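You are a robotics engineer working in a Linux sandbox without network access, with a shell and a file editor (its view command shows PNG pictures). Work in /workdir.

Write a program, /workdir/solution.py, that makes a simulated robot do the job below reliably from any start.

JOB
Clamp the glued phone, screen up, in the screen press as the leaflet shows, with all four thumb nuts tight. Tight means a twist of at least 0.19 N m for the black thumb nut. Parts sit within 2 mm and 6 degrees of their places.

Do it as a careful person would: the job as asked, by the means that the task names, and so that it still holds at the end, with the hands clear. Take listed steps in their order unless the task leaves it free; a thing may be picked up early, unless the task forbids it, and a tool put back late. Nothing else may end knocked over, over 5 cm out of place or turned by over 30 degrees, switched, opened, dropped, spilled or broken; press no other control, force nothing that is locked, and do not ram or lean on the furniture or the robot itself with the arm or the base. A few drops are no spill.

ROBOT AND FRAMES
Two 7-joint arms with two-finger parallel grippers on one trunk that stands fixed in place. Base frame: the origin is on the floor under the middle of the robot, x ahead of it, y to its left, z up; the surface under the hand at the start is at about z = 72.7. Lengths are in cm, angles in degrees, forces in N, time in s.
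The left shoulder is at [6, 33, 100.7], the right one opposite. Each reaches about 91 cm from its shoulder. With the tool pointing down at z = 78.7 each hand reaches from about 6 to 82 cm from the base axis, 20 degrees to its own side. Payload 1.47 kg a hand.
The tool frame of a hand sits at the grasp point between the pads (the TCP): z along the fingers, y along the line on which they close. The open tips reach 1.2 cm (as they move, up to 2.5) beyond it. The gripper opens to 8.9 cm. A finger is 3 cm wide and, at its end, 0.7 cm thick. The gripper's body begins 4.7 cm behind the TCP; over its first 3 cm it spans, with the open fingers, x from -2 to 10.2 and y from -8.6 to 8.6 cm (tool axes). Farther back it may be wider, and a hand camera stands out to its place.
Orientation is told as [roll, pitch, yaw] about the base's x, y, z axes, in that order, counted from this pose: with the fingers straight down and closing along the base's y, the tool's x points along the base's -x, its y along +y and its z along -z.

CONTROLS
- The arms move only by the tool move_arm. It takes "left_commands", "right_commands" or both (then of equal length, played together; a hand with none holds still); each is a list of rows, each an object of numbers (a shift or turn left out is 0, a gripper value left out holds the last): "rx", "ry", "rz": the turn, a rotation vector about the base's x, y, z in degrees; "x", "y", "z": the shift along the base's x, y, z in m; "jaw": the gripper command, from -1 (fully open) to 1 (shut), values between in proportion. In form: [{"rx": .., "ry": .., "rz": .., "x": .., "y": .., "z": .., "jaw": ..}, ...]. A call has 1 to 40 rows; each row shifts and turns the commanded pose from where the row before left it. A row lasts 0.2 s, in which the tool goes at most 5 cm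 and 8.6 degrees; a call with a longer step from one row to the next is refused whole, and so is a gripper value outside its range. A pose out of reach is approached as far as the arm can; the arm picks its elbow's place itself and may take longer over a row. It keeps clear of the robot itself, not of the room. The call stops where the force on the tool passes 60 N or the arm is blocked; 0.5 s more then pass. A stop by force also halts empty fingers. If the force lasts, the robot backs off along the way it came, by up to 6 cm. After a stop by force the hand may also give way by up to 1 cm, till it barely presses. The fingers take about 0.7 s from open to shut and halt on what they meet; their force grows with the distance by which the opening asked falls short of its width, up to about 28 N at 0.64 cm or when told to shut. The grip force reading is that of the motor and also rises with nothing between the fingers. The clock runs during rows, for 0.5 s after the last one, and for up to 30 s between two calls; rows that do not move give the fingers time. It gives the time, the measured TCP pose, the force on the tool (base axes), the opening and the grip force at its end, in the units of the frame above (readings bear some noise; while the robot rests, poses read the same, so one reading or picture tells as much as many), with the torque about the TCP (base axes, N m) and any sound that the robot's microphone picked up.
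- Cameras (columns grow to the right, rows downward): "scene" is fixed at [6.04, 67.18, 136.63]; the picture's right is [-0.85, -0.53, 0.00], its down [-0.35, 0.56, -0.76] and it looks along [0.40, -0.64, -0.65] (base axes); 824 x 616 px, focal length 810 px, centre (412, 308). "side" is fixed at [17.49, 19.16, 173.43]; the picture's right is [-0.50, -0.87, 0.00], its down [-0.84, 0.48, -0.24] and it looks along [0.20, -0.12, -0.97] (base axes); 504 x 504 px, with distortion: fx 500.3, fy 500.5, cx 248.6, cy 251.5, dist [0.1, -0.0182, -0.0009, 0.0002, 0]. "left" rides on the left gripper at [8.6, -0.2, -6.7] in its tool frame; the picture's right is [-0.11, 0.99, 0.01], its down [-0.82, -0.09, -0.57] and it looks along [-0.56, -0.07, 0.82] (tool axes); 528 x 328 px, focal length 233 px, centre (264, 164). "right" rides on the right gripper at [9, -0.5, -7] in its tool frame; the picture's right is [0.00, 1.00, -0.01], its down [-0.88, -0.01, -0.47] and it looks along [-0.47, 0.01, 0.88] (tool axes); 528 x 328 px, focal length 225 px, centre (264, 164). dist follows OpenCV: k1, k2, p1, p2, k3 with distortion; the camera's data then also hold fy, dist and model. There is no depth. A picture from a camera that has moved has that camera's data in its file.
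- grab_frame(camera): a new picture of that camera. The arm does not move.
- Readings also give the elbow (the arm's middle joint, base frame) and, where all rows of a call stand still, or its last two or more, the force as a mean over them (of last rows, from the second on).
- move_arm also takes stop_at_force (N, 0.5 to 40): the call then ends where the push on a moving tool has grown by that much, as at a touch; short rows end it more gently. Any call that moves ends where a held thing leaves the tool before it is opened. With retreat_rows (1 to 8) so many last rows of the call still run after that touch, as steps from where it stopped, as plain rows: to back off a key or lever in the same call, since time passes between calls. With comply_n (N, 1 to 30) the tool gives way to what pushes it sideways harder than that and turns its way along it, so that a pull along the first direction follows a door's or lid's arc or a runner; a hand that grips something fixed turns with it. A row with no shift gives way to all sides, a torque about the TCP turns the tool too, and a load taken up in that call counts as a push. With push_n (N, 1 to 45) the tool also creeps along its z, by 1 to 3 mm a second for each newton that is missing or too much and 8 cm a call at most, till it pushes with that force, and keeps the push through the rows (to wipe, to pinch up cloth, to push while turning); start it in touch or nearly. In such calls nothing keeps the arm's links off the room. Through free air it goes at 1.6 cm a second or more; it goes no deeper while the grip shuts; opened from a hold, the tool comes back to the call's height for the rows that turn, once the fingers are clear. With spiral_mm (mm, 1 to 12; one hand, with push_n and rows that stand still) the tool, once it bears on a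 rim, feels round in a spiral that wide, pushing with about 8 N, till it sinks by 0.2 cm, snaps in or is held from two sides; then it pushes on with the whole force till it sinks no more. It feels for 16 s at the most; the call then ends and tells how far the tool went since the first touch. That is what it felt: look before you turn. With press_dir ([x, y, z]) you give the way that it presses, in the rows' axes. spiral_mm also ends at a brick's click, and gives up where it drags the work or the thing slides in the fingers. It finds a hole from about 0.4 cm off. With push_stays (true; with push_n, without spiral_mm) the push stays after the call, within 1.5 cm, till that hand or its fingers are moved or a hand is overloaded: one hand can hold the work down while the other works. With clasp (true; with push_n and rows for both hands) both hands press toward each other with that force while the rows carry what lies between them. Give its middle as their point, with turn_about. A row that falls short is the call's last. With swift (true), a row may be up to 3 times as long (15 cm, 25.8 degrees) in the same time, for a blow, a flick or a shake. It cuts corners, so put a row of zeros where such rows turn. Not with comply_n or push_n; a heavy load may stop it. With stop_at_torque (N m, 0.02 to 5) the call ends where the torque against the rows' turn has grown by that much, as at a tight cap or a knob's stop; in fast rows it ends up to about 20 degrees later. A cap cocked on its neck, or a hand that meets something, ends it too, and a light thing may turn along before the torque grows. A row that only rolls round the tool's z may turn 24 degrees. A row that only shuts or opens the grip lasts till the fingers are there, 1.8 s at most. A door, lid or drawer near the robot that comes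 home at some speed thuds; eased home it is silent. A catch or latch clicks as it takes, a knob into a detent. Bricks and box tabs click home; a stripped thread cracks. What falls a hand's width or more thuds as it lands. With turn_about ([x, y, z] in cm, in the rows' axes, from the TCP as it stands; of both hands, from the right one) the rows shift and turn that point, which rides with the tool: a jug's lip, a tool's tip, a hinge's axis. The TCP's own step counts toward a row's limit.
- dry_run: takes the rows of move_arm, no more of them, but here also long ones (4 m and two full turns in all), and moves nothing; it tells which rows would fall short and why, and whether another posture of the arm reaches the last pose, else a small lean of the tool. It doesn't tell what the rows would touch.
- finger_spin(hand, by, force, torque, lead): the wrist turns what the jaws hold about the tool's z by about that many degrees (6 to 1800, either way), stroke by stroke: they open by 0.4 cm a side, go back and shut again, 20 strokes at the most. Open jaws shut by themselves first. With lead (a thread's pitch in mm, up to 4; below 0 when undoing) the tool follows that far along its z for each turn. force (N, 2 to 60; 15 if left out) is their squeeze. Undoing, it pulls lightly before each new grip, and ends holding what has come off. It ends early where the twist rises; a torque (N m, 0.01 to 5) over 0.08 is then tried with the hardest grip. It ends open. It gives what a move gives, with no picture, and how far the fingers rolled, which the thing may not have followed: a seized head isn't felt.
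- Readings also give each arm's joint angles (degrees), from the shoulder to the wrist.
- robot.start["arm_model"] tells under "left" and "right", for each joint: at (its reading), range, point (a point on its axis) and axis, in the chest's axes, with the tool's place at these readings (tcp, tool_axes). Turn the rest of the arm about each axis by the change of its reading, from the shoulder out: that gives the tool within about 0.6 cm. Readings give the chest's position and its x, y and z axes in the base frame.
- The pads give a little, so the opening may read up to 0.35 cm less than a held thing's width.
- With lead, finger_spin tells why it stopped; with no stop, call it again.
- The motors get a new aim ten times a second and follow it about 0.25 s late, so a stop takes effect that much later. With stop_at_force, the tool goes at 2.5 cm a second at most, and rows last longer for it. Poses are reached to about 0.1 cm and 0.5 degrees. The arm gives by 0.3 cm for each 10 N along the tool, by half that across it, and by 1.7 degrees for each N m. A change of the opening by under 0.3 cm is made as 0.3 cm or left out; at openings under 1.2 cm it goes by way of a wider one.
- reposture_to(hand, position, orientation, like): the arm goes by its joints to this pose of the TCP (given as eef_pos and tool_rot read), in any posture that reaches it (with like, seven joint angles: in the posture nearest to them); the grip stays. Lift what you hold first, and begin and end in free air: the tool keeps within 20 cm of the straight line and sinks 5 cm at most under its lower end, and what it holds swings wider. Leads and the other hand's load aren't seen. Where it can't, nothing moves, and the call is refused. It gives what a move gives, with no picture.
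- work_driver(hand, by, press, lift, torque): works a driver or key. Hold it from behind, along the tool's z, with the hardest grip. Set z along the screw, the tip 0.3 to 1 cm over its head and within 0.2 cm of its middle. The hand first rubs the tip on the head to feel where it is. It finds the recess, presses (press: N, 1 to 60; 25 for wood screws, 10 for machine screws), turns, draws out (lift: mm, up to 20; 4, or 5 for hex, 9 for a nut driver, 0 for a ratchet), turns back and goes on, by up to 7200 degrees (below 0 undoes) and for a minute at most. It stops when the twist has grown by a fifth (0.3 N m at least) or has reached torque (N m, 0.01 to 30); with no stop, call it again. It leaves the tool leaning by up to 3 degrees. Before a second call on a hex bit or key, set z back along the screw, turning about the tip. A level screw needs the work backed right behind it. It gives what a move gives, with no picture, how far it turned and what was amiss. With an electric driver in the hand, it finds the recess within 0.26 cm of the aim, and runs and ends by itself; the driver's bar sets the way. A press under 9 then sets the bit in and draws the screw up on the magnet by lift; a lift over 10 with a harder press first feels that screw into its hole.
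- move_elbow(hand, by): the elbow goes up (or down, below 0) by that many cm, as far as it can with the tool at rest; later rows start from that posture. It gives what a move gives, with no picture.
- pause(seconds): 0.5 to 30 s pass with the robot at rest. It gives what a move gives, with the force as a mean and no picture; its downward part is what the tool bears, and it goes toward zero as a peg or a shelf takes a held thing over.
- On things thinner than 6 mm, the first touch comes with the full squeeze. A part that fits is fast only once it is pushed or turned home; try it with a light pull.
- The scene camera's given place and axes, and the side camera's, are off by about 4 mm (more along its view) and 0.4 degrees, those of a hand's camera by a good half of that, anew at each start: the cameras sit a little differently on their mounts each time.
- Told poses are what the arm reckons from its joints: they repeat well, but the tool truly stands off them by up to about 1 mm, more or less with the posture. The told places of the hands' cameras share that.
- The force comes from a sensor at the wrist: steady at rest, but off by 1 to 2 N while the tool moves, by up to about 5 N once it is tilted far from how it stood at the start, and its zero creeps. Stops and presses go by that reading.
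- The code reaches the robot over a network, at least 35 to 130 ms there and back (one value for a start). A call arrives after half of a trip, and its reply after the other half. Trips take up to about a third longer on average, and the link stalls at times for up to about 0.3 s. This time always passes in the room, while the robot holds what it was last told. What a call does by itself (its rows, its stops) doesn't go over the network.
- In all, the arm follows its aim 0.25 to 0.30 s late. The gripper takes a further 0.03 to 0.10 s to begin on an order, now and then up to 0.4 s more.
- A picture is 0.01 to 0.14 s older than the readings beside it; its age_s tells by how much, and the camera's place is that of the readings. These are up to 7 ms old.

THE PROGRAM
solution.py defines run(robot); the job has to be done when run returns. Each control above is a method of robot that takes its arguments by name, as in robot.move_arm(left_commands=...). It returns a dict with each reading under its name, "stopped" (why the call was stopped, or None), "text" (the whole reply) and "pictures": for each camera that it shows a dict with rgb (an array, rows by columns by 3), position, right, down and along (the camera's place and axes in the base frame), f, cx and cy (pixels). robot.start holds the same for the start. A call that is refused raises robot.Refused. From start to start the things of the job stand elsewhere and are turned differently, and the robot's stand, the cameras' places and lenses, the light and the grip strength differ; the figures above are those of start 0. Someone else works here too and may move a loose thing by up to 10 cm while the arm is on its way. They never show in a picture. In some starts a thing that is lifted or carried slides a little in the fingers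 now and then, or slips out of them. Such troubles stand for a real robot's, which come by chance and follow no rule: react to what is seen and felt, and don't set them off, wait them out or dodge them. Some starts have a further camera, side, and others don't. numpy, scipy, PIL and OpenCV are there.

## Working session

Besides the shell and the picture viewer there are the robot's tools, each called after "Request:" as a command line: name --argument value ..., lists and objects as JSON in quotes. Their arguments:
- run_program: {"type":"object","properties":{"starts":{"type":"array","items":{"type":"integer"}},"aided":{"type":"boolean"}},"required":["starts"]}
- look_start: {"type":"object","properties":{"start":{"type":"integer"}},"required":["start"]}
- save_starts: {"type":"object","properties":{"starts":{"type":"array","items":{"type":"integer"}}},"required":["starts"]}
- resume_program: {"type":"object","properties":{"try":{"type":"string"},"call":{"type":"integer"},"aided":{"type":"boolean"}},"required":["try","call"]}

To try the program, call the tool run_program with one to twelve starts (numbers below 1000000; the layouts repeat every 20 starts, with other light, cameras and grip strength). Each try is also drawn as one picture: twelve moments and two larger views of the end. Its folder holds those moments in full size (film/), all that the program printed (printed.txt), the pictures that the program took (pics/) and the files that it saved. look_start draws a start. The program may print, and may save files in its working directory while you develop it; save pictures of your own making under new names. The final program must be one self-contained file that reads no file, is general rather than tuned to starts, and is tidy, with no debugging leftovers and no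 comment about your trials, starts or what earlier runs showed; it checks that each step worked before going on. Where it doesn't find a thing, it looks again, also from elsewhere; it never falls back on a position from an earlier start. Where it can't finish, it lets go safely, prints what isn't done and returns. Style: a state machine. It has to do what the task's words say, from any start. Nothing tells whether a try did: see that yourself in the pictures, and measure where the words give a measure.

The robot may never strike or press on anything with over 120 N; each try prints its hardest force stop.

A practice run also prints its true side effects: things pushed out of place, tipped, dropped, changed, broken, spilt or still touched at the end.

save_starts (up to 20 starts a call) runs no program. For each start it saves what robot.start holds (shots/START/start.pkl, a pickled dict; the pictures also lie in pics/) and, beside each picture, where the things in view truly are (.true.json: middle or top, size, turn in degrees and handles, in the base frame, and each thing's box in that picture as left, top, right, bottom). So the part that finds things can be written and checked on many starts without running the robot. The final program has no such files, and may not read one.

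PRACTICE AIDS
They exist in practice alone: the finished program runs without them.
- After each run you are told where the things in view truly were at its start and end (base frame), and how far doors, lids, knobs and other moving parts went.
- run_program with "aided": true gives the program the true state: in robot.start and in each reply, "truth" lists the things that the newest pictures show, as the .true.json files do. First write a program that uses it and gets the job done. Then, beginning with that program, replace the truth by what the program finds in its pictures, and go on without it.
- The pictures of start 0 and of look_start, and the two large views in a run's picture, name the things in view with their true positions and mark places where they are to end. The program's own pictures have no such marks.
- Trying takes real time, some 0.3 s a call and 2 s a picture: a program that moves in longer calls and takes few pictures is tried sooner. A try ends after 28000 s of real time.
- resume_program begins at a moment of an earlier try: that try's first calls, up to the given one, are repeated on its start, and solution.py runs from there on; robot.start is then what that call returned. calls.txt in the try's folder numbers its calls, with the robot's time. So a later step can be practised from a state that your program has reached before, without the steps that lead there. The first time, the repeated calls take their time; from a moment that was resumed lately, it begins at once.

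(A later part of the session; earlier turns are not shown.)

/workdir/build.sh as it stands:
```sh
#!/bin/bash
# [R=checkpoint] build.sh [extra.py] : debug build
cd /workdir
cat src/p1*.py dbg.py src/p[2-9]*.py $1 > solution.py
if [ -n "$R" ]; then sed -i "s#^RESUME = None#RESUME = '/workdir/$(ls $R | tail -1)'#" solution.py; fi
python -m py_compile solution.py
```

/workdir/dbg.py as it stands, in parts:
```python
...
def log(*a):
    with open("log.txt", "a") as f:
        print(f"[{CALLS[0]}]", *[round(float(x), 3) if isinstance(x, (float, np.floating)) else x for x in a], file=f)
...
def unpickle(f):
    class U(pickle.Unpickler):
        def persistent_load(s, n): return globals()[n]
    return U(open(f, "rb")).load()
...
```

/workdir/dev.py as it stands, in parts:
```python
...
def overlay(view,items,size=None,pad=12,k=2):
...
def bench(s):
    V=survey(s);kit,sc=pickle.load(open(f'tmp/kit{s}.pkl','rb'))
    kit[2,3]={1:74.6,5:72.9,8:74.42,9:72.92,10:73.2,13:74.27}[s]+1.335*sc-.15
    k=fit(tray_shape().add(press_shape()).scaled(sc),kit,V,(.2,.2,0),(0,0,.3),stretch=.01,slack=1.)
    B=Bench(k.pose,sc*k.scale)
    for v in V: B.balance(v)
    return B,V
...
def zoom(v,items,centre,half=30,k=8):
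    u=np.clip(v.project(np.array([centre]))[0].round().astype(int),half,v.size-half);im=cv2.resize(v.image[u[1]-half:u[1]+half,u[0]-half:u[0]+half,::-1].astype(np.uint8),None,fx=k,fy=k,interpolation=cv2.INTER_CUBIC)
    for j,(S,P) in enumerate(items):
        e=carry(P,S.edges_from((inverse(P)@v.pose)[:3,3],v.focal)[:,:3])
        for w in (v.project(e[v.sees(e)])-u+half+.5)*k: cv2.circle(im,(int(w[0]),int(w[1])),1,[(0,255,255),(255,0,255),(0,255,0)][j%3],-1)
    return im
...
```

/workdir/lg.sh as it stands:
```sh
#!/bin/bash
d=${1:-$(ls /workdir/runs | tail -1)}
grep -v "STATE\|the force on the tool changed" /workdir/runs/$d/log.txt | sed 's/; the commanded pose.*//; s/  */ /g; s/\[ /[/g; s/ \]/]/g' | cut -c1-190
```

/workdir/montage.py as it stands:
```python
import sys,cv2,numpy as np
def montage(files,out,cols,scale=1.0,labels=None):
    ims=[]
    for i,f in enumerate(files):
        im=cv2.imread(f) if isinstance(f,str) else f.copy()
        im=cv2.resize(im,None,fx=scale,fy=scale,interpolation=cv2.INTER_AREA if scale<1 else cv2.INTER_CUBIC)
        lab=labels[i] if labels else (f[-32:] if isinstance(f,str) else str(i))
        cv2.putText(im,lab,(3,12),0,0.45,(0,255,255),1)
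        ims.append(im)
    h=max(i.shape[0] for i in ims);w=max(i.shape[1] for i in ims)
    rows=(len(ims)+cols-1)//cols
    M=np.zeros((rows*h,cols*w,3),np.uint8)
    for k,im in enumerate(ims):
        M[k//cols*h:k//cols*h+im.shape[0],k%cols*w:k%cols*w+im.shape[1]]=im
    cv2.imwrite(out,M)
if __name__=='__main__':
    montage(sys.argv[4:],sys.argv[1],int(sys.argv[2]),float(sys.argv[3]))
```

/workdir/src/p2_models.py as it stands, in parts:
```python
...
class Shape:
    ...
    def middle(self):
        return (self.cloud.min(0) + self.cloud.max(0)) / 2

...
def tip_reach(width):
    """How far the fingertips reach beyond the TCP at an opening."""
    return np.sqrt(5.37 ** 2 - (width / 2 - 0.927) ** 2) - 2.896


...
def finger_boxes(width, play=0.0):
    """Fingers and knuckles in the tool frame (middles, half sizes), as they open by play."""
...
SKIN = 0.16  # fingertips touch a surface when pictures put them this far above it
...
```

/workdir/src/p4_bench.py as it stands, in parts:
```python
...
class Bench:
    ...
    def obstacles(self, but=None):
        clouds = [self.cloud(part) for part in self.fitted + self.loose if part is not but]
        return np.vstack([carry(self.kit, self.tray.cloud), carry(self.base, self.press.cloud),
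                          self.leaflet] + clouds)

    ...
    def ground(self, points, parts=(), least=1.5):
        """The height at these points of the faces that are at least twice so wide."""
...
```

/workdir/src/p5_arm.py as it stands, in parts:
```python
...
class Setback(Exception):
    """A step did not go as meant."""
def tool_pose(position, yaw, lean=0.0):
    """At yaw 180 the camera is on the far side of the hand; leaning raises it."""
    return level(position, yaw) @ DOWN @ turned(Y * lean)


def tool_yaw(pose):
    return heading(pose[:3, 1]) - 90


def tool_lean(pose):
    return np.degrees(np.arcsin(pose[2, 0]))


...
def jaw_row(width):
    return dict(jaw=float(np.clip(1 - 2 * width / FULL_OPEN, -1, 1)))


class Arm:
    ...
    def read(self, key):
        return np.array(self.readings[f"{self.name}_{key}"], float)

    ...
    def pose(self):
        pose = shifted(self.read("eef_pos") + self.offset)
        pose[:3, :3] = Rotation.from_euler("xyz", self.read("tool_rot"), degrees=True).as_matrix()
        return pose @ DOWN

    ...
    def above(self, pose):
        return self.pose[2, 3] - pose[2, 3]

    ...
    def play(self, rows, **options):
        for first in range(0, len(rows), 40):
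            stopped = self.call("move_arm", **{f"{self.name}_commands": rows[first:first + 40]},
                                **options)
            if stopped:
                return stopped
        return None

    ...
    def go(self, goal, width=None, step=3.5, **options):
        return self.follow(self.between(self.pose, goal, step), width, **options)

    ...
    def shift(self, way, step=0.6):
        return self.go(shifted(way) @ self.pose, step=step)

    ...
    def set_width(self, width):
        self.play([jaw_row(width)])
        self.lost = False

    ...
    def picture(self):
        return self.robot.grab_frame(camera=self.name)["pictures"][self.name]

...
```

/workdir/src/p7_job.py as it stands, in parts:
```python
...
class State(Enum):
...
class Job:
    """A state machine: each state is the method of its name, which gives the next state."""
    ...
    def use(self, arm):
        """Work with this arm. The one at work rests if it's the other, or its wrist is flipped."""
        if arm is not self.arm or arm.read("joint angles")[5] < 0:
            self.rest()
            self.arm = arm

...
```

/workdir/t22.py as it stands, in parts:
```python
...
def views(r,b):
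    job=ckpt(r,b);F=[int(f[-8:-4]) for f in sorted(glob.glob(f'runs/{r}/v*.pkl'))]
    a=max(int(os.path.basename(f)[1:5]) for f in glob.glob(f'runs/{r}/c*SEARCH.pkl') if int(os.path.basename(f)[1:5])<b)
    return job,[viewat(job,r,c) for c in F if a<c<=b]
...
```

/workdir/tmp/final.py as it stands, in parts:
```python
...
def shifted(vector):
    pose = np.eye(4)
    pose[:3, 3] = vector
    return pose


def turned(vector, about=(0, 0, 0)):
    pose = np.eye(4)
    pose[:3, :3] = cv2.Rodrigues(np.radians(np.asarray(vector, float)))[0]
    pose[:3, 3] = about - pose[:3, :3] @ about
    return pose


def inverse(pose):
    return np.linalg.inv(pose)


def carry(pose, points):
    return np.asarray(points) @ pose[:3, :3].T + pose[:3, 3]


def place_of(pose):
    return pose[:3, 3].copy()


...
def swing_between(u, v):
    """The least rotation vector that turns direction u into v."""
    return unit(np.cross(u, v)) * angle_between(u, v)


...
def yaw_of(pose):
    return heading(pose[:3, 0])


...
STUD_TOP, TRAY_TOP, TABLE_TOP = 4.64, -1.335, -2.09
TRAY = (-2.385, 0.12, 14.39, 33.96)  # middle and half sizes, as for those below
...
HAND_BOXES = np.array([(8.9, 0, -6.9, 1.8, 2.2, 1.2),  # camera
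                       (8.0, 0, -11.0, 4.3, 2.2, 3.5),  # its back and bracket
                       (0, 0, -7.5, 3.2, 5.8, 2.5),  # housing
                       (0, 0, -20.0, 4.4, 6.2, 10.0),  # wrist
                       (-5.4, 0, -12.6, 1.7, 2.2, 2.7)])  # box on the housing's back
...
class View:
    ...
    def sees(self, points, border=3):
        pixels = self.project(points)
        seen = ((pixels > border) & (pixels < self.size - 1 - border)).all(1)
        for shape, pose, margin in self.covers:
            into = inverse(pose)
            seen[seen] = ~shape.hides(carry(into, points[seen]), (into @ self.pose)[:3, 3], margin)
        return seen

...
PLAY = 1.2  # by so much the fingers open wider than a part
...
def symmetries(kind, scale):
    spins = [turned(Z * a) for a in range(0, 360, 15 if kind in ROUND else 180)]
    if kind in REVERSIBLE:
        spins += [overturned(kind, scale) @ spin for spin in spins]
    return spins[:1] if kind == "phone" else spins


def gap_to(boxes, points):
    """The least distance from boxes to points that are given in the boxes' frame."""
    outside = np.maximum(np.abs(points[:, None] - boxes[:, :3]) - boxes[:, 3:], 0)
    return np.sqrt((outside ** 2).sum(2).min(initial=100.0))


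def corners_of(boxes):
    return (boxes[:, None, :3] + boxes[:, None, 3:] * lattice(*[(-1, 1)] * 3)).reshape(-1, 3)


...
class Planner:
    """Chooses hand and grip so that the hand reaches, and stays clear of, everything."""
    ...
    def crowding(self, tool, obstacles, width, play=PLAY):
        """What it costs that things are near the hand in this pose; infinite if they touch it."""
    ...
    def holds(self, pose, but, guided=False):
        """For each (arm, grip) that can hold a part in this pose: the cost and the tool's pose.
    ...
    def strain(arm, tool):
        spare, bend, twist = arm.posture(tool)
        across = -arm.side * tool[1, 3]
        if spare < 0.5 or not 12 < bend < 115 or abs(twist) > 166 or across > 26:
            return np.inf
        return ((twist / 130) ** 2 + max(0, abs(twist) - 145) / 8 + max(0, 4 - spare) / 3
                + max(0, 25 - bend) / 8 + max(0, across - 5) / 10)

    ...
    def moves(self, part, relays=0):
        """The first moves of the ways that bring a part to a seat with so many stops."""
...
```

```bash
cd /workdir && cat > t64.py <<'EOF'
from t22 import *
r='047_start214';job,V=views(r,594);B=job.bench
c=np.array([80.2,-.6,74.4])
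print('kit',place_of(B.kit),yaw_of(B.kit),B.scale,'local',carry(inverse(B.kit),c)/B.scale,TRAY,TRAY_TOP,TABLE_TOP)
L=carry(inverse(B.kit),B.leaflet);print('leaflet',L.min(0),L.max(0))
W=sorted([v for v in V if v.sees(c[None])[0]],key=lambda v:np.linalg.norm(place_of(v.pose)-c))
p=[p for p in B.loose if p.kind=='washer'][0];print(p.pose)
ims=[overlay(W[0],[(B.shapes['washer'],p.pose)],k=1.2)]+[zoom(v,[(B.shapes['washer'],p.pose)],c,half=24,k=8) for v in W[:2]]
montage(ims,'tmp/m.png',3,1.0,['']*3)
P=Planner(B,job.arms,'washer')
print(len(P.holds(p.pose,p)))
ob=B.obstacles(p)
import collections;C=collections.Counter()
for gi,grip in enumerate(P.grips):
  for spin in symmetries('washer',B.scale):
    t=p.pose@spin@grip.tool
    if abs(t[2,1])>.6 or t[2,2]>-.4 or t[2,0]<-.52: continue
    for a in job.arms:
        s=P.strain(a,t);cr=P.crowding(t,ob,grip.width)
        C[s<np.inf,cr<np.inf]+=1
        if s+cr<np.inf or (abs(t[2,1])<.25 and (s<np.inf or cr<np.inf)) and gi<10 and a.side<0: print(gi,a.name,round(tool_yaw(t)%360),round(tool_lean(t)),round(t[2,1],2),round(s,1),round(cr,1))
print(C);print(HAND_BOXES)
EOF
python t64.py | tail -50
```

```text
kit [64.32  0.4  75.53] -13.559137720001988 0.9651391620535149 local [16.24  2.86 -1.17] (-2.385, 0.12, 14.39, 33.96) -1.335 -2.09
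leaflet [ 13.79 -15.26  -1.87] [34.59 26.86 23.67]
[[-0.48 -0.71 -0.51 80.48]
 [ 0.71 -0.66  0.24 -0.77]
 [-0.51 -0.24  0.83 74.08]
 [ 0.    0.    0.    1.  ]]
0
2 right 170 42 0.19 1.4 inf
3 right 170 42 0.19 1.5 inf
4 right 158 54 0.04 1.7 inf
4 right 170 51 0.19 1.2 inf
5 right 158 54 0.04 1.7 inf
5 right 170 51 0.19 1.2 inf
6 right 338 -4 -0.04 inf 1.8
6 right 158 64 0.04 1.7 inf
6 right 170 61 0.19 1.1 inf
7 right 325 -4 0.1 inf 1.8
7 right 338 -4 -0.04 inf 0.4
7 right 350 -3 -0.19 inf 1.8
7 right 158 64 0.04 1.7 inf
7 right 170 61 0.19 1.1 inf
Counter({(False, False): 738, (np.True_, False): 374, (False, np.True_): 24})
[[  8.9   0.   -6.9   1.8   2.2   1.2]
 [  8.    0.  -11.    4.3   2.2   3.5]
 [  0.    0.   -7.5   3.2   5.8   2.5]
 [  0.    0.  -20.    4.4   6.2  10. ]
 [ -5.4   0.  -12.6   1.7   2.2   2.7]]
```

View /workdir/tmp/m.png

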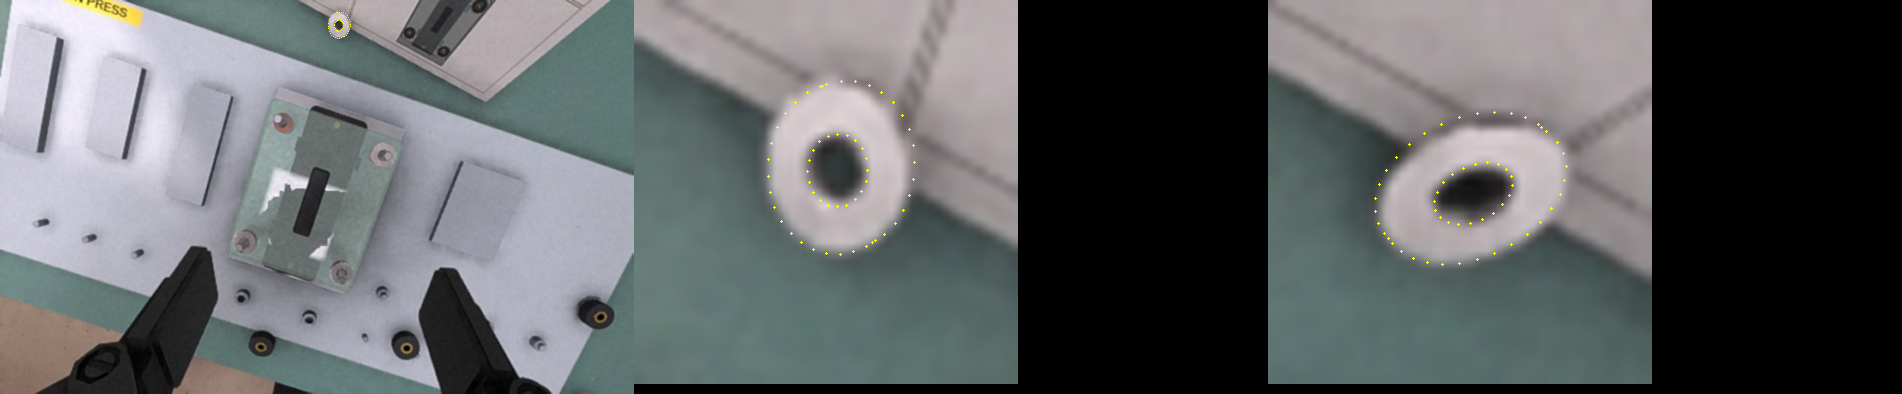

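```bash
cd /workdir && cat > t65.py <<'EOF'
from t22 import *
r='047_start214';job,V=views(r,594);B=job.bench
p=[p for p in B.loose if p.kind=='washer'][0]
P=Planner(B,job.arms,'washer');ob=B.obstacles(p);w=P.width;tip=tip_reach(w)+SKIN;m=B.middle(p)
for yaw in range(130,231,20):
  for lean in (20,30,38,45,52,60):
    out=[]
    for x in (-1.3,-.7,0,.7,1.3):
      t=tool_pose(m,yaw,lean)@shifted([-x,0,-tip+.3]);t=turned(swing_between(t[:3,1],t[:3,1]-p.pose[:3,2]*(t[:3,1]@p.pose[:3,2])),m)@t
      f=finger_boxes(w,PLAY);f[:,2]+=SKIN;tips=carry(t,corners_of(f));loc=carry(inverse(t),ob);near=(ob[:,2]>tips[:,2].min()+.08)
      out.append(f"{gap_to(f,loc[near]):.1f}/{(tips[:,2]-B.ground(tips)).min():.1f}/{gap_to(HAND_BOXES,carry(inverse(t),B.leaflet)):.1f}/{gap_to(HAND_BOXES,loc):.1f}"+'*'*int(P.crowding(t,ob,w)<99))
    if yaw in(150,170,190): print(yaw,lean,[round(P.strain(a,t),1) for a in job.arms],round(t[2,1],2),*out)
EOF
python t65.py; grep -n "def leaflet_shape" -A22 src/p2_models.py; grep -n "def finger_boxes" -A12 src/p2_models.py
```

```text
150 20 [inf, inf] -0.05 0.0/0.2/0.0/0.0 0.0/0.0/0.0/0.0 0.0/-0.2/0.2/0.2 0.2/-0.4/0.3/0.3 0.4/-0.6/0.9/0.9
150 30 [np.float64(0.8), inf] -0.05 0.0/0.2/1.6/1.6 0.0/-0.1/1.9/1.8 0.0/-0.4/2.2/1.2 0.3/-0.8/2.5/0.5 0.3/-1.1/2.9/0.0
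150 38 [inf, inf] -0.05 0.0/0.2/3.5/1.0 0.0/-0.1/3.8/0.8 0.0/-0.6/4.0/0.2 0.3/-1.0/4.3/0.0 0.0/-1.4/4.5/0.0
150 45 [inf, inf] -0.05 0.0/0.2/5.2/0.4 0.0/-0.2/5.3/0.0 0.0/-0.7/5.5/0.0 0.0/-1.2/5.7/0.0 0.0/-1.6/5.8/0.0
150 52 [inf, inf] -0.05 0.0/0.2/6.8/0.0 0.1/-0.2/6.9/0.0 0.0/-0.8/7.0/0.0 0.0/-1.3/7.1/0.0 0.0/-1.8/7.2/0.0
150 60 [inf, inf] -0.05 0.0/0.2/7.6/0.0 0.0/-0.3/7.6/0.0 0.0/-0.9/7.6/0.0 0.0/-1.5/7.6/0.0 0.0/-2.0/7.6/0.0
170 20 [inf, inf] 0.18 0.0/-0.1/0.0/0.0 0.0/-0.3/0.0/0.0 0.0/-0.5/0.2/0.2 0.2/-0.7/0.6/0.6 0.2/-1.0/1.0/1.0
170 30 [np.float64(1.0), inf] 0.18 0.0/-0.1/1.8/1.7 0.0/-0.4/2.1/1.6 0.0/-0.7/2.5/1.6 0.2/-1.1/2.8/1.6 0.2/-1.4/3.1/1.0
170 38 [inf, inf] 0.18 0.0/-0.1/3.8/0.8 0.0/-0.4/4.0/0.8 0.0/-0.9/4.3/0.8 0.1/-1.3/4.5/0.3 0.1/-1.7/4.7/0.0
170 45 [inf, inf] 0.18 0.0/-0.1/5.5/0.2 0.0/-0.5/5.7/0.0 0.0/-1.0/5.8/0.0 0.1/-1.5/6.0/0.0 0.0/-1.9/6.1/0.0
170 52 [inf, np.float64(1.5)] 0.18 0.0/-0.1/7.1/0.0 0.1/-0.5/7.2/0.0 0.1/-1.1/7.3/0.0 0.0/-1.6/7.4/0.0 0.0/-2.1/7.4/0.0
170 60 [inf, np.float64(1.5)] 0.18 0.3/-0.0/7.9/0.0 0.3/-0.6/7.9/0.0 0.0/-1.2/7.9/0.0 0.0/-1.8/7.9/0.0 0.0/-2.3/7.9/0.0
190 20 [np.float64(0.6), inf] 0.4 0.0/-0.5/0.9/0.9 0.0/-0.7/1.2/1.2 0.0/-1.0/1.5/1.5 0.0/-1.2/2.0/1.4 0.2/-1.5/2.2/0.8
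190 30 [inf, inf] 0.4 0.0/-0.5/3.4/1.0 0.0/-0.8/3.6/1.0 0.0/-1.2/3.8/0.6 0.0/-1.5/4.1/0.0 0.0/-1.8/4.4/0.0
190 38 [inf, inf] 0.4 0.0/-0.5/5.3/0.4 0.1/-0.9/5.4/0.0 0.0/-1.3/5.6/0.0 0.0/-1.7/5.8/0.0 0.0/-2.1/5.9/0.0
190 45 [np.float64(3.3), np.float64(1.2)] 0.4 0.0/-0.5/6.9/0.0 0.0/-1.0/7.0/0.0 0.0/-1.4/7.1/0.0 0.0/-1.9/7.2/0.0 0.0/-2.3/7.2/0.0
190 52 [np.float64(4.2), np.float64(1.0)] 0.4 0.1/-0.5/7.6/0.0 0.0/-1.0/7.6/0.0 0.0/-1.5/7.6/0.0 0.0/-2.0/7.6/0.0 0.0/-2.5/7.6/0.0
190 60 [inf, np.float64(0.9)] 0.4 0.0/-0.5/7.3/0.0 0.0/-1.0/7.2/0.0 0.0/-1.7/7.1/0.0 0.0/-2.2/7.1/0.0 0.0/-2.7/7.1/0.0
170:def leaflet_shape():
171-    """The leaning card; its origin is the middle of its lower edge."""
172-    up = turned(Y * LEAFLET_LEAN)[:3, 2]
173-    front, across = np.cross(up, Y), Y * LEAFLET_HALF
174-    shape = Shape().line(-across, across, front, front)
175-    for foot in (-across, across):
176-        shape.line(foot, foot + up * LEAFLET_HEIGHT, front, front)
177-    grid = lattice(spread(0, LEAFLET_HEIGHT, 1.5), spread(-LEAFLET_HALF, LEAFLET_HALF, 1.5))
178-    shape.cloud = grid @ [up, Y]
179-    return shape
180-
181-
182-def part_shape(kind):
183-    """A part; its origin is the middle of its underside, x its long axis."""
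184-    shape, top = Shape(), HEIGHTS[kind]
185-    if kind == "dowel":
186-        shape.post(0, 0, 0.375, 0, top, chamfer=0.08)
187-    elif kind == "sleeve":
188-        shape.post(0, 0, 0.85, 0, top, rim=True).ring(0, 0, top, 0.43).ring(0, 0, 0, 0.43, -Z)
189-    elif kind == "washer":
190-        shape.post(0, 0, 1.045, 0, top, rim=True).ring(0, 0, top, 0.445)
191-    elif kind == "nut":
192-        shape.post(0, 0, 1.4, 0.5, top).post(0, 0, 0.8, 0, 0.5)
244:def finger_boxes(width, play=0.0):
245-    """Fingers and knuckles in the tool frame (middles, half sizes), as they open by play."""
246-    gap, tip = width / 2, tip_reach(width)
247-    return np.array([(0, side * (gap + hy + play / 4), tip - back, hx, hy + play / 4, hz)
248-                     for side in (-1, 1) for back, hx, hy, hz in (
249-                         (0.8, 1.55, 0.35, 0.8), (2.7, 1.6, 0.5, 1.1),
250-                         (4.9, 1.7, 1.4, 1.1), (7.5, 1.7, 2.3, 1.5))])
251-
252-
253-def finger_shape(width):
254-    shape = Shape()
255-    shape.solids = np.pad(finger_boxes(width), ((0, 0), (0, 2)))
256-    return shape
```

```bash
cd /workdir && for r in 202 218; do echo == $r; ./lg.sh 047_start$r | grep -v "presence\|absent\|tuck\|again\|stock [dspwn]\|\] press " | awk '/MOVE mould/{f=1} /MOVE phone/{f=0} f' | cut -c1-150; done
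```

```text
== 202
[133] MOVE mould left 0.099 relays 0 [48.4 18.94 74.53] yaw/lean [186. 0. 179. 0.] seat 0
[135] seen [-0.13 -0.02 0.] 0.0 [0.95 0.88] [0. -0. 0.] 0.892
[137] seen [-0.03 -0.01 0.] 0.0 [0.92 0.88] [-0. 0.01 0.] 0.825
[139] down [-0.02 0.04 -0.01] False
[140] grip -0.914 18.9 [0. -1.5 3.8]
[141] stop: stopped in row 1 (left hand): the held thing left the tool
[141] SETBACK the mould did not come up 
[165] stock mould [48.43 18.82 74.53] t0 q0.66
[168] MOVE mould left 0.098 relays 0 [48.43 18.82 74.53] yaw/lean [186. 0. 179. 0.] seat 0
[170] seen [-0.11 0.04 0.] 0.0 [0.94 0.88] [-0. 0. 0.] 0.889
[172] seen [-0.06 0.01 0.] 0.0 [0.9 0.88] [0.02 0. 0.] 0.802
[174] down [-0.01 -0.03 -0.01] False
[175] stop: stopped in row 1 (left hand): the held thing left the tool
[175] grip -0.474 7.9 [-0.2 -0.1 2.4]
[176] stop: stopped in row 4 (left hand): the held thing left the tool
[176] SETBACK the mould did not come up 
[198] stock mould [48.43 18.85 74.53] t0 q0.82
[201] MOVE mould left 0.097 relays 0 [48.43 18.85 74.53] yaw/lean [185. 0. 179. 0.] seat 0
[203] seen [-0.13 0.01 0.] 0.0 [0.94 0.88] [0. 0. 0.] 0.89
[205] seen [-0.08 0. 0.] 0.0 [0.91 0.88] [0.01 0. 0.] 0.812
[207] down [0.03 -0.02 0.03] False
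[208] grip -0.704 6.7 [0.8 -1.9 2.9]
[219] held [0.03 -0.01 0.02] [-0.1 0.1 0.04] 0.867 [0.03 -0.01 0.02] [-0.11 0.1 0.04] 0.866
[222] held [-0. 0. -0.01] [0.02 0.04 0.02] 0.847 [0.01 0. -0.01] [0.02 0.05 0.02] 0.847
[231] entry [0.04 0.07 1.4] [0.02 -0.14 -0.18] depth 1.676 [0.2 -0.1 2.2] 458.2
[232] sunk [0.07 0.02 1.34] [0.31 -0.65 -0.18] depth 1.676 [0.3 0. 4.1] 461.4
[233] SETBACK the mould did not go down 
[236] held [-0.05 0.02 -0.09] [0.02 1.43 0.05] 0.87 [-0. 0.02 -0.14] [0.04 1.48 0.05] 0.871
[239] held [0.03 -0.02 -0.02] [0.08 0.16 -0.08] 0.852 [0.08 -0.02 -0.07] [0.1 0.16 -0.08] 0.851
[256] entry [-0. 0.05 0.94] [0.32 -0.33 -0.09] depth 1.676 [0. 0.2 -0.5] 494.1
[257] sunk [0.01 0.03 0.02] [0.02 -0.53 -0.08] depth 1.676 [-0.1 0.4 4.5] 496.9
[262] check mould [0.03 -0.06 0.] [-0.15 -0.11 0.02] 0.917 502.7
== 218
[129] MOVE mould right 0.411 relays 0 [49.02 5.66 75.47] yaw/lean [156. 0. 173. 0.] seat 0
[131] seen [-0.05 -0.13 0.] 0.0 [0.96 0.87] [0. -0. 0.] 0.916
[133] seen [-0.01 -0.01 0.] 0.0 [0.94 0.88] [-0.01 0. 0.] 0.853
[135] down [-0.03 -0.04 -0.01] False
[136] stop: stopped in row 1 (right hand): the held thing left the tool
[136] grip -0.401 6.5 [-0.3 -0.6 -0.2]
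[137] stop: stopped in row 5 (right hand): the held thing left the tool
[137] SETBACK the mould did not come up 
[161] stock mould [49.11 5.56 75.47] t0 q0.74
[162] MOVE mould left 0.334 relays 0 [49.11 5.56 75.47] yaw/lean [156. 0. 173. 0.] seat 0
[164] seen [-0.1 0. 0.] 0.0 [0.92 0.88] [-0. -0. 0.] 0.85
[166] seen [0.03 -0.01 0.] 0.0 [0.91 0.88] [-0.03 0.02 0.] 0.855
[168] down [-0.05 0.01 0.07] False
[169] grip -0.691 22.5 [1. -0.8 0.4]
[170] stop: stopped in row 2 (left hand): the held thing left the tool
[170] SETBACK the mould did not come up 
[192] stock mould [49.18 5.45 75.47] t0 q0.71
[193] MOVE mould right 0.391 relays 0 [49.18 5.45 75.47] yaw/lean [156. 0. 173. 0.] seat 0
[196] seen [-0.1 -0.11 0.] 0.0 [0.93 0.87] [-0. 0. 0.] 0.866
[198] seen [0.01 0.01 0.] 0.0 [0.93 0.88] [-0. 0.01 0.] 0.843
[200] down [0. 0.07 -0.02] False
[201] stop: stopped in row 1 (right hand): the held thing left the tool
[201] grip -0.451 7.7 [-0.4 -0.6 0.2]
[202] stop: stopped in row 4 (right hand): the held thing left the tool
[202] SETBACK the mould did not come up 
[225] stock mould [49.19 5.54 75.47] t0 q0.81
[226] MOVE mould left 8.929 relays 1 [49.19 5.54 75.47] yaw/lean [156. 0. 173. 0.] seat None
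[228] seen [-0.07 -0.03 0.] 0.0 [0.95 0.88] [0. -0. 0.] 0.894
[230] seen [-0.04 0.02 0.] 0.0 [0.92 0.88] [0.02 0. 0.] 0.79
[232] down [0.07 -0.04 0.01] False
[233] stop: stopped in row 1 (left hand): the held thing left the tool
[233] grip -0.381 6.4 [0.8 -0.2 1.7]
[236] held [0.04 -0. -0.01] [0.1 -0.18 -0.08] 0.863 [0.11 -0. -0.08] [0.13 -0.18 -0.07] 0.866
[239] held [0.02 -0.03 -0.] [-0.17 0.01 -0.02] 0.855 [0.05 -0.03 -0.03] [-0.2 0.01 -0.02] 0.854
[241] put down [-0.02 -0.06 0.04]
[244] MOVE mould left 0.689 relays 0 [50.49 5.24 75.47] yaw/lean [173. 0. 173. 0.] seat 0
[246] seen [-0.02 -0.09 0.] 0.0 [0.96 0.88] [-0. -0. 0.] 0.917
[248] seen [-0.02 0.01 0.] 0.0 [0.92 0.88] [-0.02 0. 0.] 0.821
[250] down [-0.02 0.02 0.1] False
[251] stop: stopped in row 1 (left hand): the held thing left the tool
[251] grip -0.401 4.8 [0.6 -0.7 0.6]
[262] held [-0. -0.03 -0.05] [-0.07 -0.17 -0.08] 0.878 [0.06 -0.03 -0.11] [-0.07 -0.17 -0.08] 0.88
[265] held [0.01 0.06 -0.03] [0.07 0.13 -0.02] 0.854 [0.05 0.06 -0.07] [0.05 0.13 -0.03] 0.86
[273] entry [0.02 0.02 0.69] [0.16 -0.38 0.07] depth 1.743 [0.5 -0.5 -0.2] 561.4
[274] sunk [0.08 -0. 0.01] [0. 0.04 0.07] depth 1.743 [1. 0.4 4.7] 564.0
[279] check mould [0.03 0.04 0.] [0.45 0.56 0.05] 0.886 570.0
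```

```bash
cd /workdir && cat > t66.py <<'EOF'
import glob,sys,re
K=sys.argv[1]
for f in sorted(glob.glob('runs/04[13467]_*/log.txt')):
    kind=None;o=[];pre=''
    for l in open(f):
        w=l.split()
        if len(w)<2 or not l.startswith('['): continue
        if w[1]=='MOVE': kind=w[2];lean=re.findall(r'\[([^\]]*)\]',l)[2].split()[1];pre=''
        if kind!=K: continue
        if w[1]=='MOVE': o.append('|L'+lean.strip('.'))
        if w[1]=='down': o.append('z'+re.findall(r'\[([^\]]*)\]',l)[1].split()[2])
        if w[1]=='stop:' and 'left the tool' in l: o.append('LOST')
        if w[1]=='grip': o.append(f'{float(w[2]):.2f}/{w[3]}')
        if w[1]=='SETBACK': o.append('!'+w[-1][:6])
    print(f[5:8],f[14:-8],*o)
EOF
python t66.py mould; grep -n 'kind == "mould"' -A12 src/p2_models.py; grep -n "^HEIGHTS" -A2 src/p2_models.py; grep -n "^RISERS" -A4 src/p2_models.py
```

```text
041 120 |L0 z-0.01 -0.23/12.5
041 121 |L20 z0.04 -0.38/5.8
041 124 |L0 z-0. -0.35/8.8
041 125
041 128 |L0 z-0. -0.31/8.7
041 130 |L0 z0.04 -0.45/4.7
041 132 |L0 z0.03 -0.20/9.5
041 133 |L0 z0.03 -0.40/5.2
041 134 |L0 z-0.04 -0.17/13.1
041 136 |L0 z-0.03 -0.48/3.3
041 138 |L0 z-0.01 -0.27/12.8
041 139 |L10 z-0.1 -0.25/12.1
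043 141 |L20 z-0.03 -0.29/14.2
043 144 |L0 z-0.05 -0.08/11.9
043 145 |L0 z0.04 -0.46/2.5
043 147 |L0 z0.06 -0.36/4.8
043 148 |L0 z0.01 -0.23/10.0
043 149 |L0 z-0.03 -0.31/9.6
043 150 |L0 z-0.02 -0.26/11.8
043 152 |L0 z-0.03 -0.20/14.9
043 153 |L0 z-0.01 -0.31/6.8 LOST !one !seen !seen !seen !seen
043 154 |L0 z-0.01 -0.36/6.5
043 158 |L0 z-0.06 -0.36/5.4
043 159
044 153 |L0 !seen |L0 !seen !seen
046 161 |L20 z-0.02 -0.17/15.3
046 163 |L0 z-0.03 -0.44/5.2 LOST !one |L-0 z-0.01 -0.44/4.8
046 164 |L0 z-0.03 -0.36/8.4
046 165 |L0 z-0.06 -0.47/4.2
046 167 |L30 z-0.01 -0.16/11.1
046 168 |L-1 z-0.01 -0.15/11.7
046 169 |L0 z0.02 -0.21/12.4
046 170 |L0 z0.03 -0.16/13.4
046 173 |L0 z0.02 -0.30/7.5
046 174 |L0 z0.01 -0.45/3.3
046 176 |L0 z-0.07 -0.27/10.0
046 179 |L10 z-0.01 -0.38/6.6
047 163 |L0 z0.01 -0.44/5.6 !place !reach |L1 z0.06 0.04/21.7
047 167 |L-1 z-0.02 -0.20/12.9
047 200 |L0 z-0.01 -0.51/2.8
047 202 |L0 z-0.01 -0.91/18.9 LOST !up |L0 z-0.01 LOST -0.47/7.9 LOST !up |L0 z0.03 -0.70/6.7 !down
047 206 |L-1 z-0.03 -0.40/8.7
047 211 |L0 z0.01 -0.46/5.1
047 212 |L0 z0.01 -0.14/15.5
047 214 |L0 z-0.03 -0.49/3.2
047 215 |L0 z-0.05 -0.29/11.2 LOST !one !reach |L1 z0.07 -0.29/10.6
047 217 |L0 z-0.02 -0.22/12.4
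047 218 |L0 z-0.01 LOST -0.40/6.5 LOST !up |L0 z0.07 -0.69/22.5 LOST !up |L0 z-0.02 LOST -0.45/7.7 LOST !up |L0 z0.01 LOST -0.38/6.4 |L0 z0.1 LOST -0.40/4.8
047 219 |L10 z-0.01 -0.24/12.4
202:    elif kind == "mould":
203-        shape.block(0, 0, 7.92, 2.8, 0, top, corner=0.7)
204-        for a, b in CORNERS:
205-            shape.block(4.25 * a, 3.02 * b, 0.68, 0.18, 0, 0.76)
206-        for a in (-1, 1):
207-            shape.block(6.1 * a, 0, 0.15, 2.1, top, 0.76)
208-    if kind in ("mould", "pad"):
209-        for x, y in HOLES:
210-            shape.ring(x, y, top, 0.45 if kind == "pad" else 0.425)
211-    return shape
212-
213-
214-def lying(kind, scale):
137:HEIGHTS = dict(dowel=2.62, mould=0.47, phone=0.76, pad=0.57, sleeve=1.87, plate=0.76,
138-               washer=0.4, nut=1.45)
139-
129:RISERS = [(1.05, 12.6, 5.8, 1.92), (2.0, 21.6, 4.62, 1.92), (1.05, 30.1, 5.8, 1.92),
130-          (3.65, -16.5, 4.35, 3.35)]
131-RISER_TOP = -0.56
132-PEG_ROW = (-10.45, -16.42, -22.39, -28.36)
133-WASHER_PEGS = [(-7.8, y) for y in PEG_ROW]
```

```bash
cd /workdir && cat > t67.py <<'EOF'
from dev import *
for f in sorted(glob.glob('runs/0[34]*/log.txt')):
    r=f.split('/')[1];L=[l for l in open(f) if l.startswith('[')];g=''
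    for i,l in enumerate(L):
        w=l.split()
        if w[1]=='MOVE': kind=w[2]
        if w[1]=='grip': g=w[2:4];gc=int(w[0][1:-1])
        if w[1]=='stop:' and 'left the tool' in l:
            c=int(w[0][1:-1]);F=glob.glob(f'runs/{r}/c{c:04d}_RECOVER.pkl')
            if F:
                j=unpickle(F[0])[0];a=j.arm
                print(r,c,c-gc,kind,g,'now',round(a.width-j.move.grip.width,2),a.read('grip_force'),'h',round(a.above(j.bench.kit),1),a.read('force'),a.readings.get('sound',''),[k for k in a.readings if 'soun' in k or 'hear' in k])
EOF
python t67.py
```

```text
Traceback (most recent call last):
  File "/workdir/t67.py", line 12, in <module>
    print(r,c,c-gc,kind,g,'now',round(a.width-j.move.grip.width,2),a.read('grip_force'),'h',round(a.above(j.bench.kit),1),a.read('force'),a.readings.get('sound',''),[k for k in a.readings if 'soun' in k or 'hear' in k])
                                              ^^^^^^^^^^^^^^^^^
AttributeError: 'Grip' object has no attribute 'width'
```

```bash
cd /workdir && sed -i 's/j.move.grip.width/WIDTHS[kind]*j.bench.scale/' t67.py && python t67.py 2>&1 | tail -40; sed -n '135,138p' runs/047_start218/calls.txt | cut -c1-300
```

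```text
034_start4 175 1 phone ['0.087', '22.3'] now -0.79 0.1 h 3.3 [ 0.3  0.4 -0.3]  []
034_start4 444 1 washer ['-0.093', '22.0'] now -0.97 0.1 h 3.6 [ 0.2  0.4 -0.1]  []
034_start5 533 2 washer ['-0.118', '27.9'] now -0.84 0.0 h 10.5 [-0.5 -0.1 -0.1]  []
034_start5 563 2 washer ['-0.088', '27.8'] now -0.84 0.1 h 10.5 [-0.5 -0.3  0. ]  []
034_start7 112 2 dowel ['0.006', '28.3'] now -0.75 23.0 h 10.4 [-0.1  0.1 -0.3]  []
036_start107 204 1 phone ['0.049', '22.4'] now -0.82 0.0 h 3.3 [0.  0.1 0. ]  []
036_start109 578 2 washer ['-0.088', '22.3'] now -0.97 0.1 h 10.5 [-0.1 -0.5 -0.6]  ['heard']
039_start105 137 1 dowel ['-0.061', '26.5'] now -0.73 21.6 h 2.7 [ 0.  -0.1 -0.1]  []
041_start121 194 2 phone ['0.049', '22.7'] now -0.8 0.0 h 10.6 [ 0.4 -0.3  0.1]  []
041_start121 264 1 phone ['0.089', '22.5'] now -0.8 0.1 h 3.3 [-0.2  0.1  0. ]  []
041_start124 401 2 washer ['-0.128', '27.5'] now -0.81 0.1 h 10.5 [0.2 0.4 0.3]  []
043_start141 263 2 phone ['0.104', '23.0'] now -0.85 0.1 h 10.5 [ 0.1 -0.1  0.8]  []
043_start149 921 105 nut ['0.098', '27.6'] now -0.82 0.1 h 2.3 [ 0.  -0.6  0.4]  []
043_start149 954 138 nut ['0.098', '27.6'] now -0.89 0.2 h 2.3 [-0.1 -0.4 -0.1]  []
043_start150 833 97 nut ['-0.128', '26.4'] now -0.69 0.1 h 2.3 [ 0.2 -0.7  0.7]  []
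043_start150 871 2 nut ['-0.098', '27.1'] now -0.82 0.1 h 10.5 [-0.2 -0.9  0.4]  []
043_start152 920 156 nut ['-0.122', '27.7'] now -0.78 0.1 h 2.4 [-0.2 -0.5  1. ]  []
043_start152 953 189 nut ['-0.122', '27.7'] now -0.78 0.0 h 2.4 [-0.1 -0.3  1.5]  []
043_start152 987 223 nut ['-0.122', '27.7'] now -0.75 0.0 h 2.3 [ 0.1 -0.7  2.5]  []
043_start153 256 2 mould ['-0.314', '6.8'] now -0.56 0.0 h 10.5 [0.  0.9 0.2]  []
046_start163 144 2 mould ['-0.444', '5.2'] now -0.63 0.1 h 10.5 [ 0.1 -0.3 -0.4]  []
046_start163 271 2 sleeve ['-0.108', '20.7'] now -0.91 0.1 h 10.4 [ 0.5 -0.2 -0.4]  []
046_start173 182 2 phone ['0.076', '27.9'] now -0.67 0.0 h 10.6 [-0.5 -0.6  0.2]  []
047_start163 551 2 sleeve ['-0.106', '16.5'] now -0.75 0.0 h 10.5 [ 0.1 -0.5 -0.1]  []
047_start200 194 2 phone ['0.05', '22.7'] now -0.79 0.4 h 10.5 [0.2 0.  0.3]  []
047_start202 141 1 mould ['-0.914', '18.9'] now -0.47 6.1 h 1.9 [0.  0.1 0. ]  []
047_start202 176 1 mould ['-0.474', '7.9'] now -0.55 0.1 h 3.0 [0.1 0.  0.1]  []
047_start214 570 20 washer ['-0.017', '22.3'] now -0.9 0.1 h 7.8 [-1.1  0.2  0.9]  []
047_start215 154 10 mould ['-0.293', '11.2'] now -0.74 0.0 h 10.5 [ 0.   0.5 -0.2]  []
047_start218 137 1 mould ['-0.401', '6.5'] now -0.58 0.1 h 3.1 [-0.2 -0.7 -0.3]  []
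047_start218 170 1 mould ['-0.691', '22.5'] now -0.25 7.4 h 2.3 [ 0.3 -0.2 -0.3]  []
047_start218 202 1 mould ['-0.451', '7.7'] now -0.6 0.0 h 2.8 [-0.1 -0.4 -0.2]  []
135 285.1 s move_arm
136 286.9 s move_arm
137 288.3 s move_arm
138 289.3 s move_arm
```

```bash
cd /workdir && cat > x_mould.py <<'EOF'

# test only: ways to grip the mould
def choose(self):
    planner = Planner(self.bench, self.arms, "mould")
    part, = [p for p in self.bench.loose if p.kind == "mould"]
    self.move = min(planner.moves(part), key=lambda m: m.cost)
    self.use(self.move.arm)
    return State.PICK
Job.choose = choose
_reach = Job.reach_down
def reach_down(self, tool, kind):
    tool = _reach(self, tool, kind)
    arm, w = self.arm, self.move.grip.width
    V = dict(A=(0, [-.6]), B=(-.25, [-.6]), C=(0, [.1, -.6]), D=(-.25, [.1, -.25, -.6]), E=(-.25, [-.45]), F=(-.25, [-.8]))
    for rep in range(3):
        for name, (dz, steps) in V.items():
            arm.go(shifted(Z * dz) @ tool, step=0.4)
            a = [bool(arm.play([jaw_row(w + s)])) for s in steps]
            r1 = (round(arm.width - w, 2), float(arm.read("grip_force")))
            b = bool(arm.shift(Z * 1.5, 0.4))
            c = bool(arm.go(shifted(Z * 2) @ tool, step=0.4)) if b else False
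            if rep == 0 and name in "AB": arm.picture()
            log("TRY", name, int(any(a)), int(b), int(c), *r1, round(arm.width - w, 2), float(arm.read("grip_force")))
            if arm.go(shifted(Z * dz) @ tool, step=0.4): arm.go(shifted(Z * dz) @ tool, step=0.4)
            arm.set_width(w + PLAY)
    self.setbacks = 99
    raise Setback("done")
Job.reach_down = reach_down
EOF
./build.sh x_mould.py
```

```text
(no output)
```

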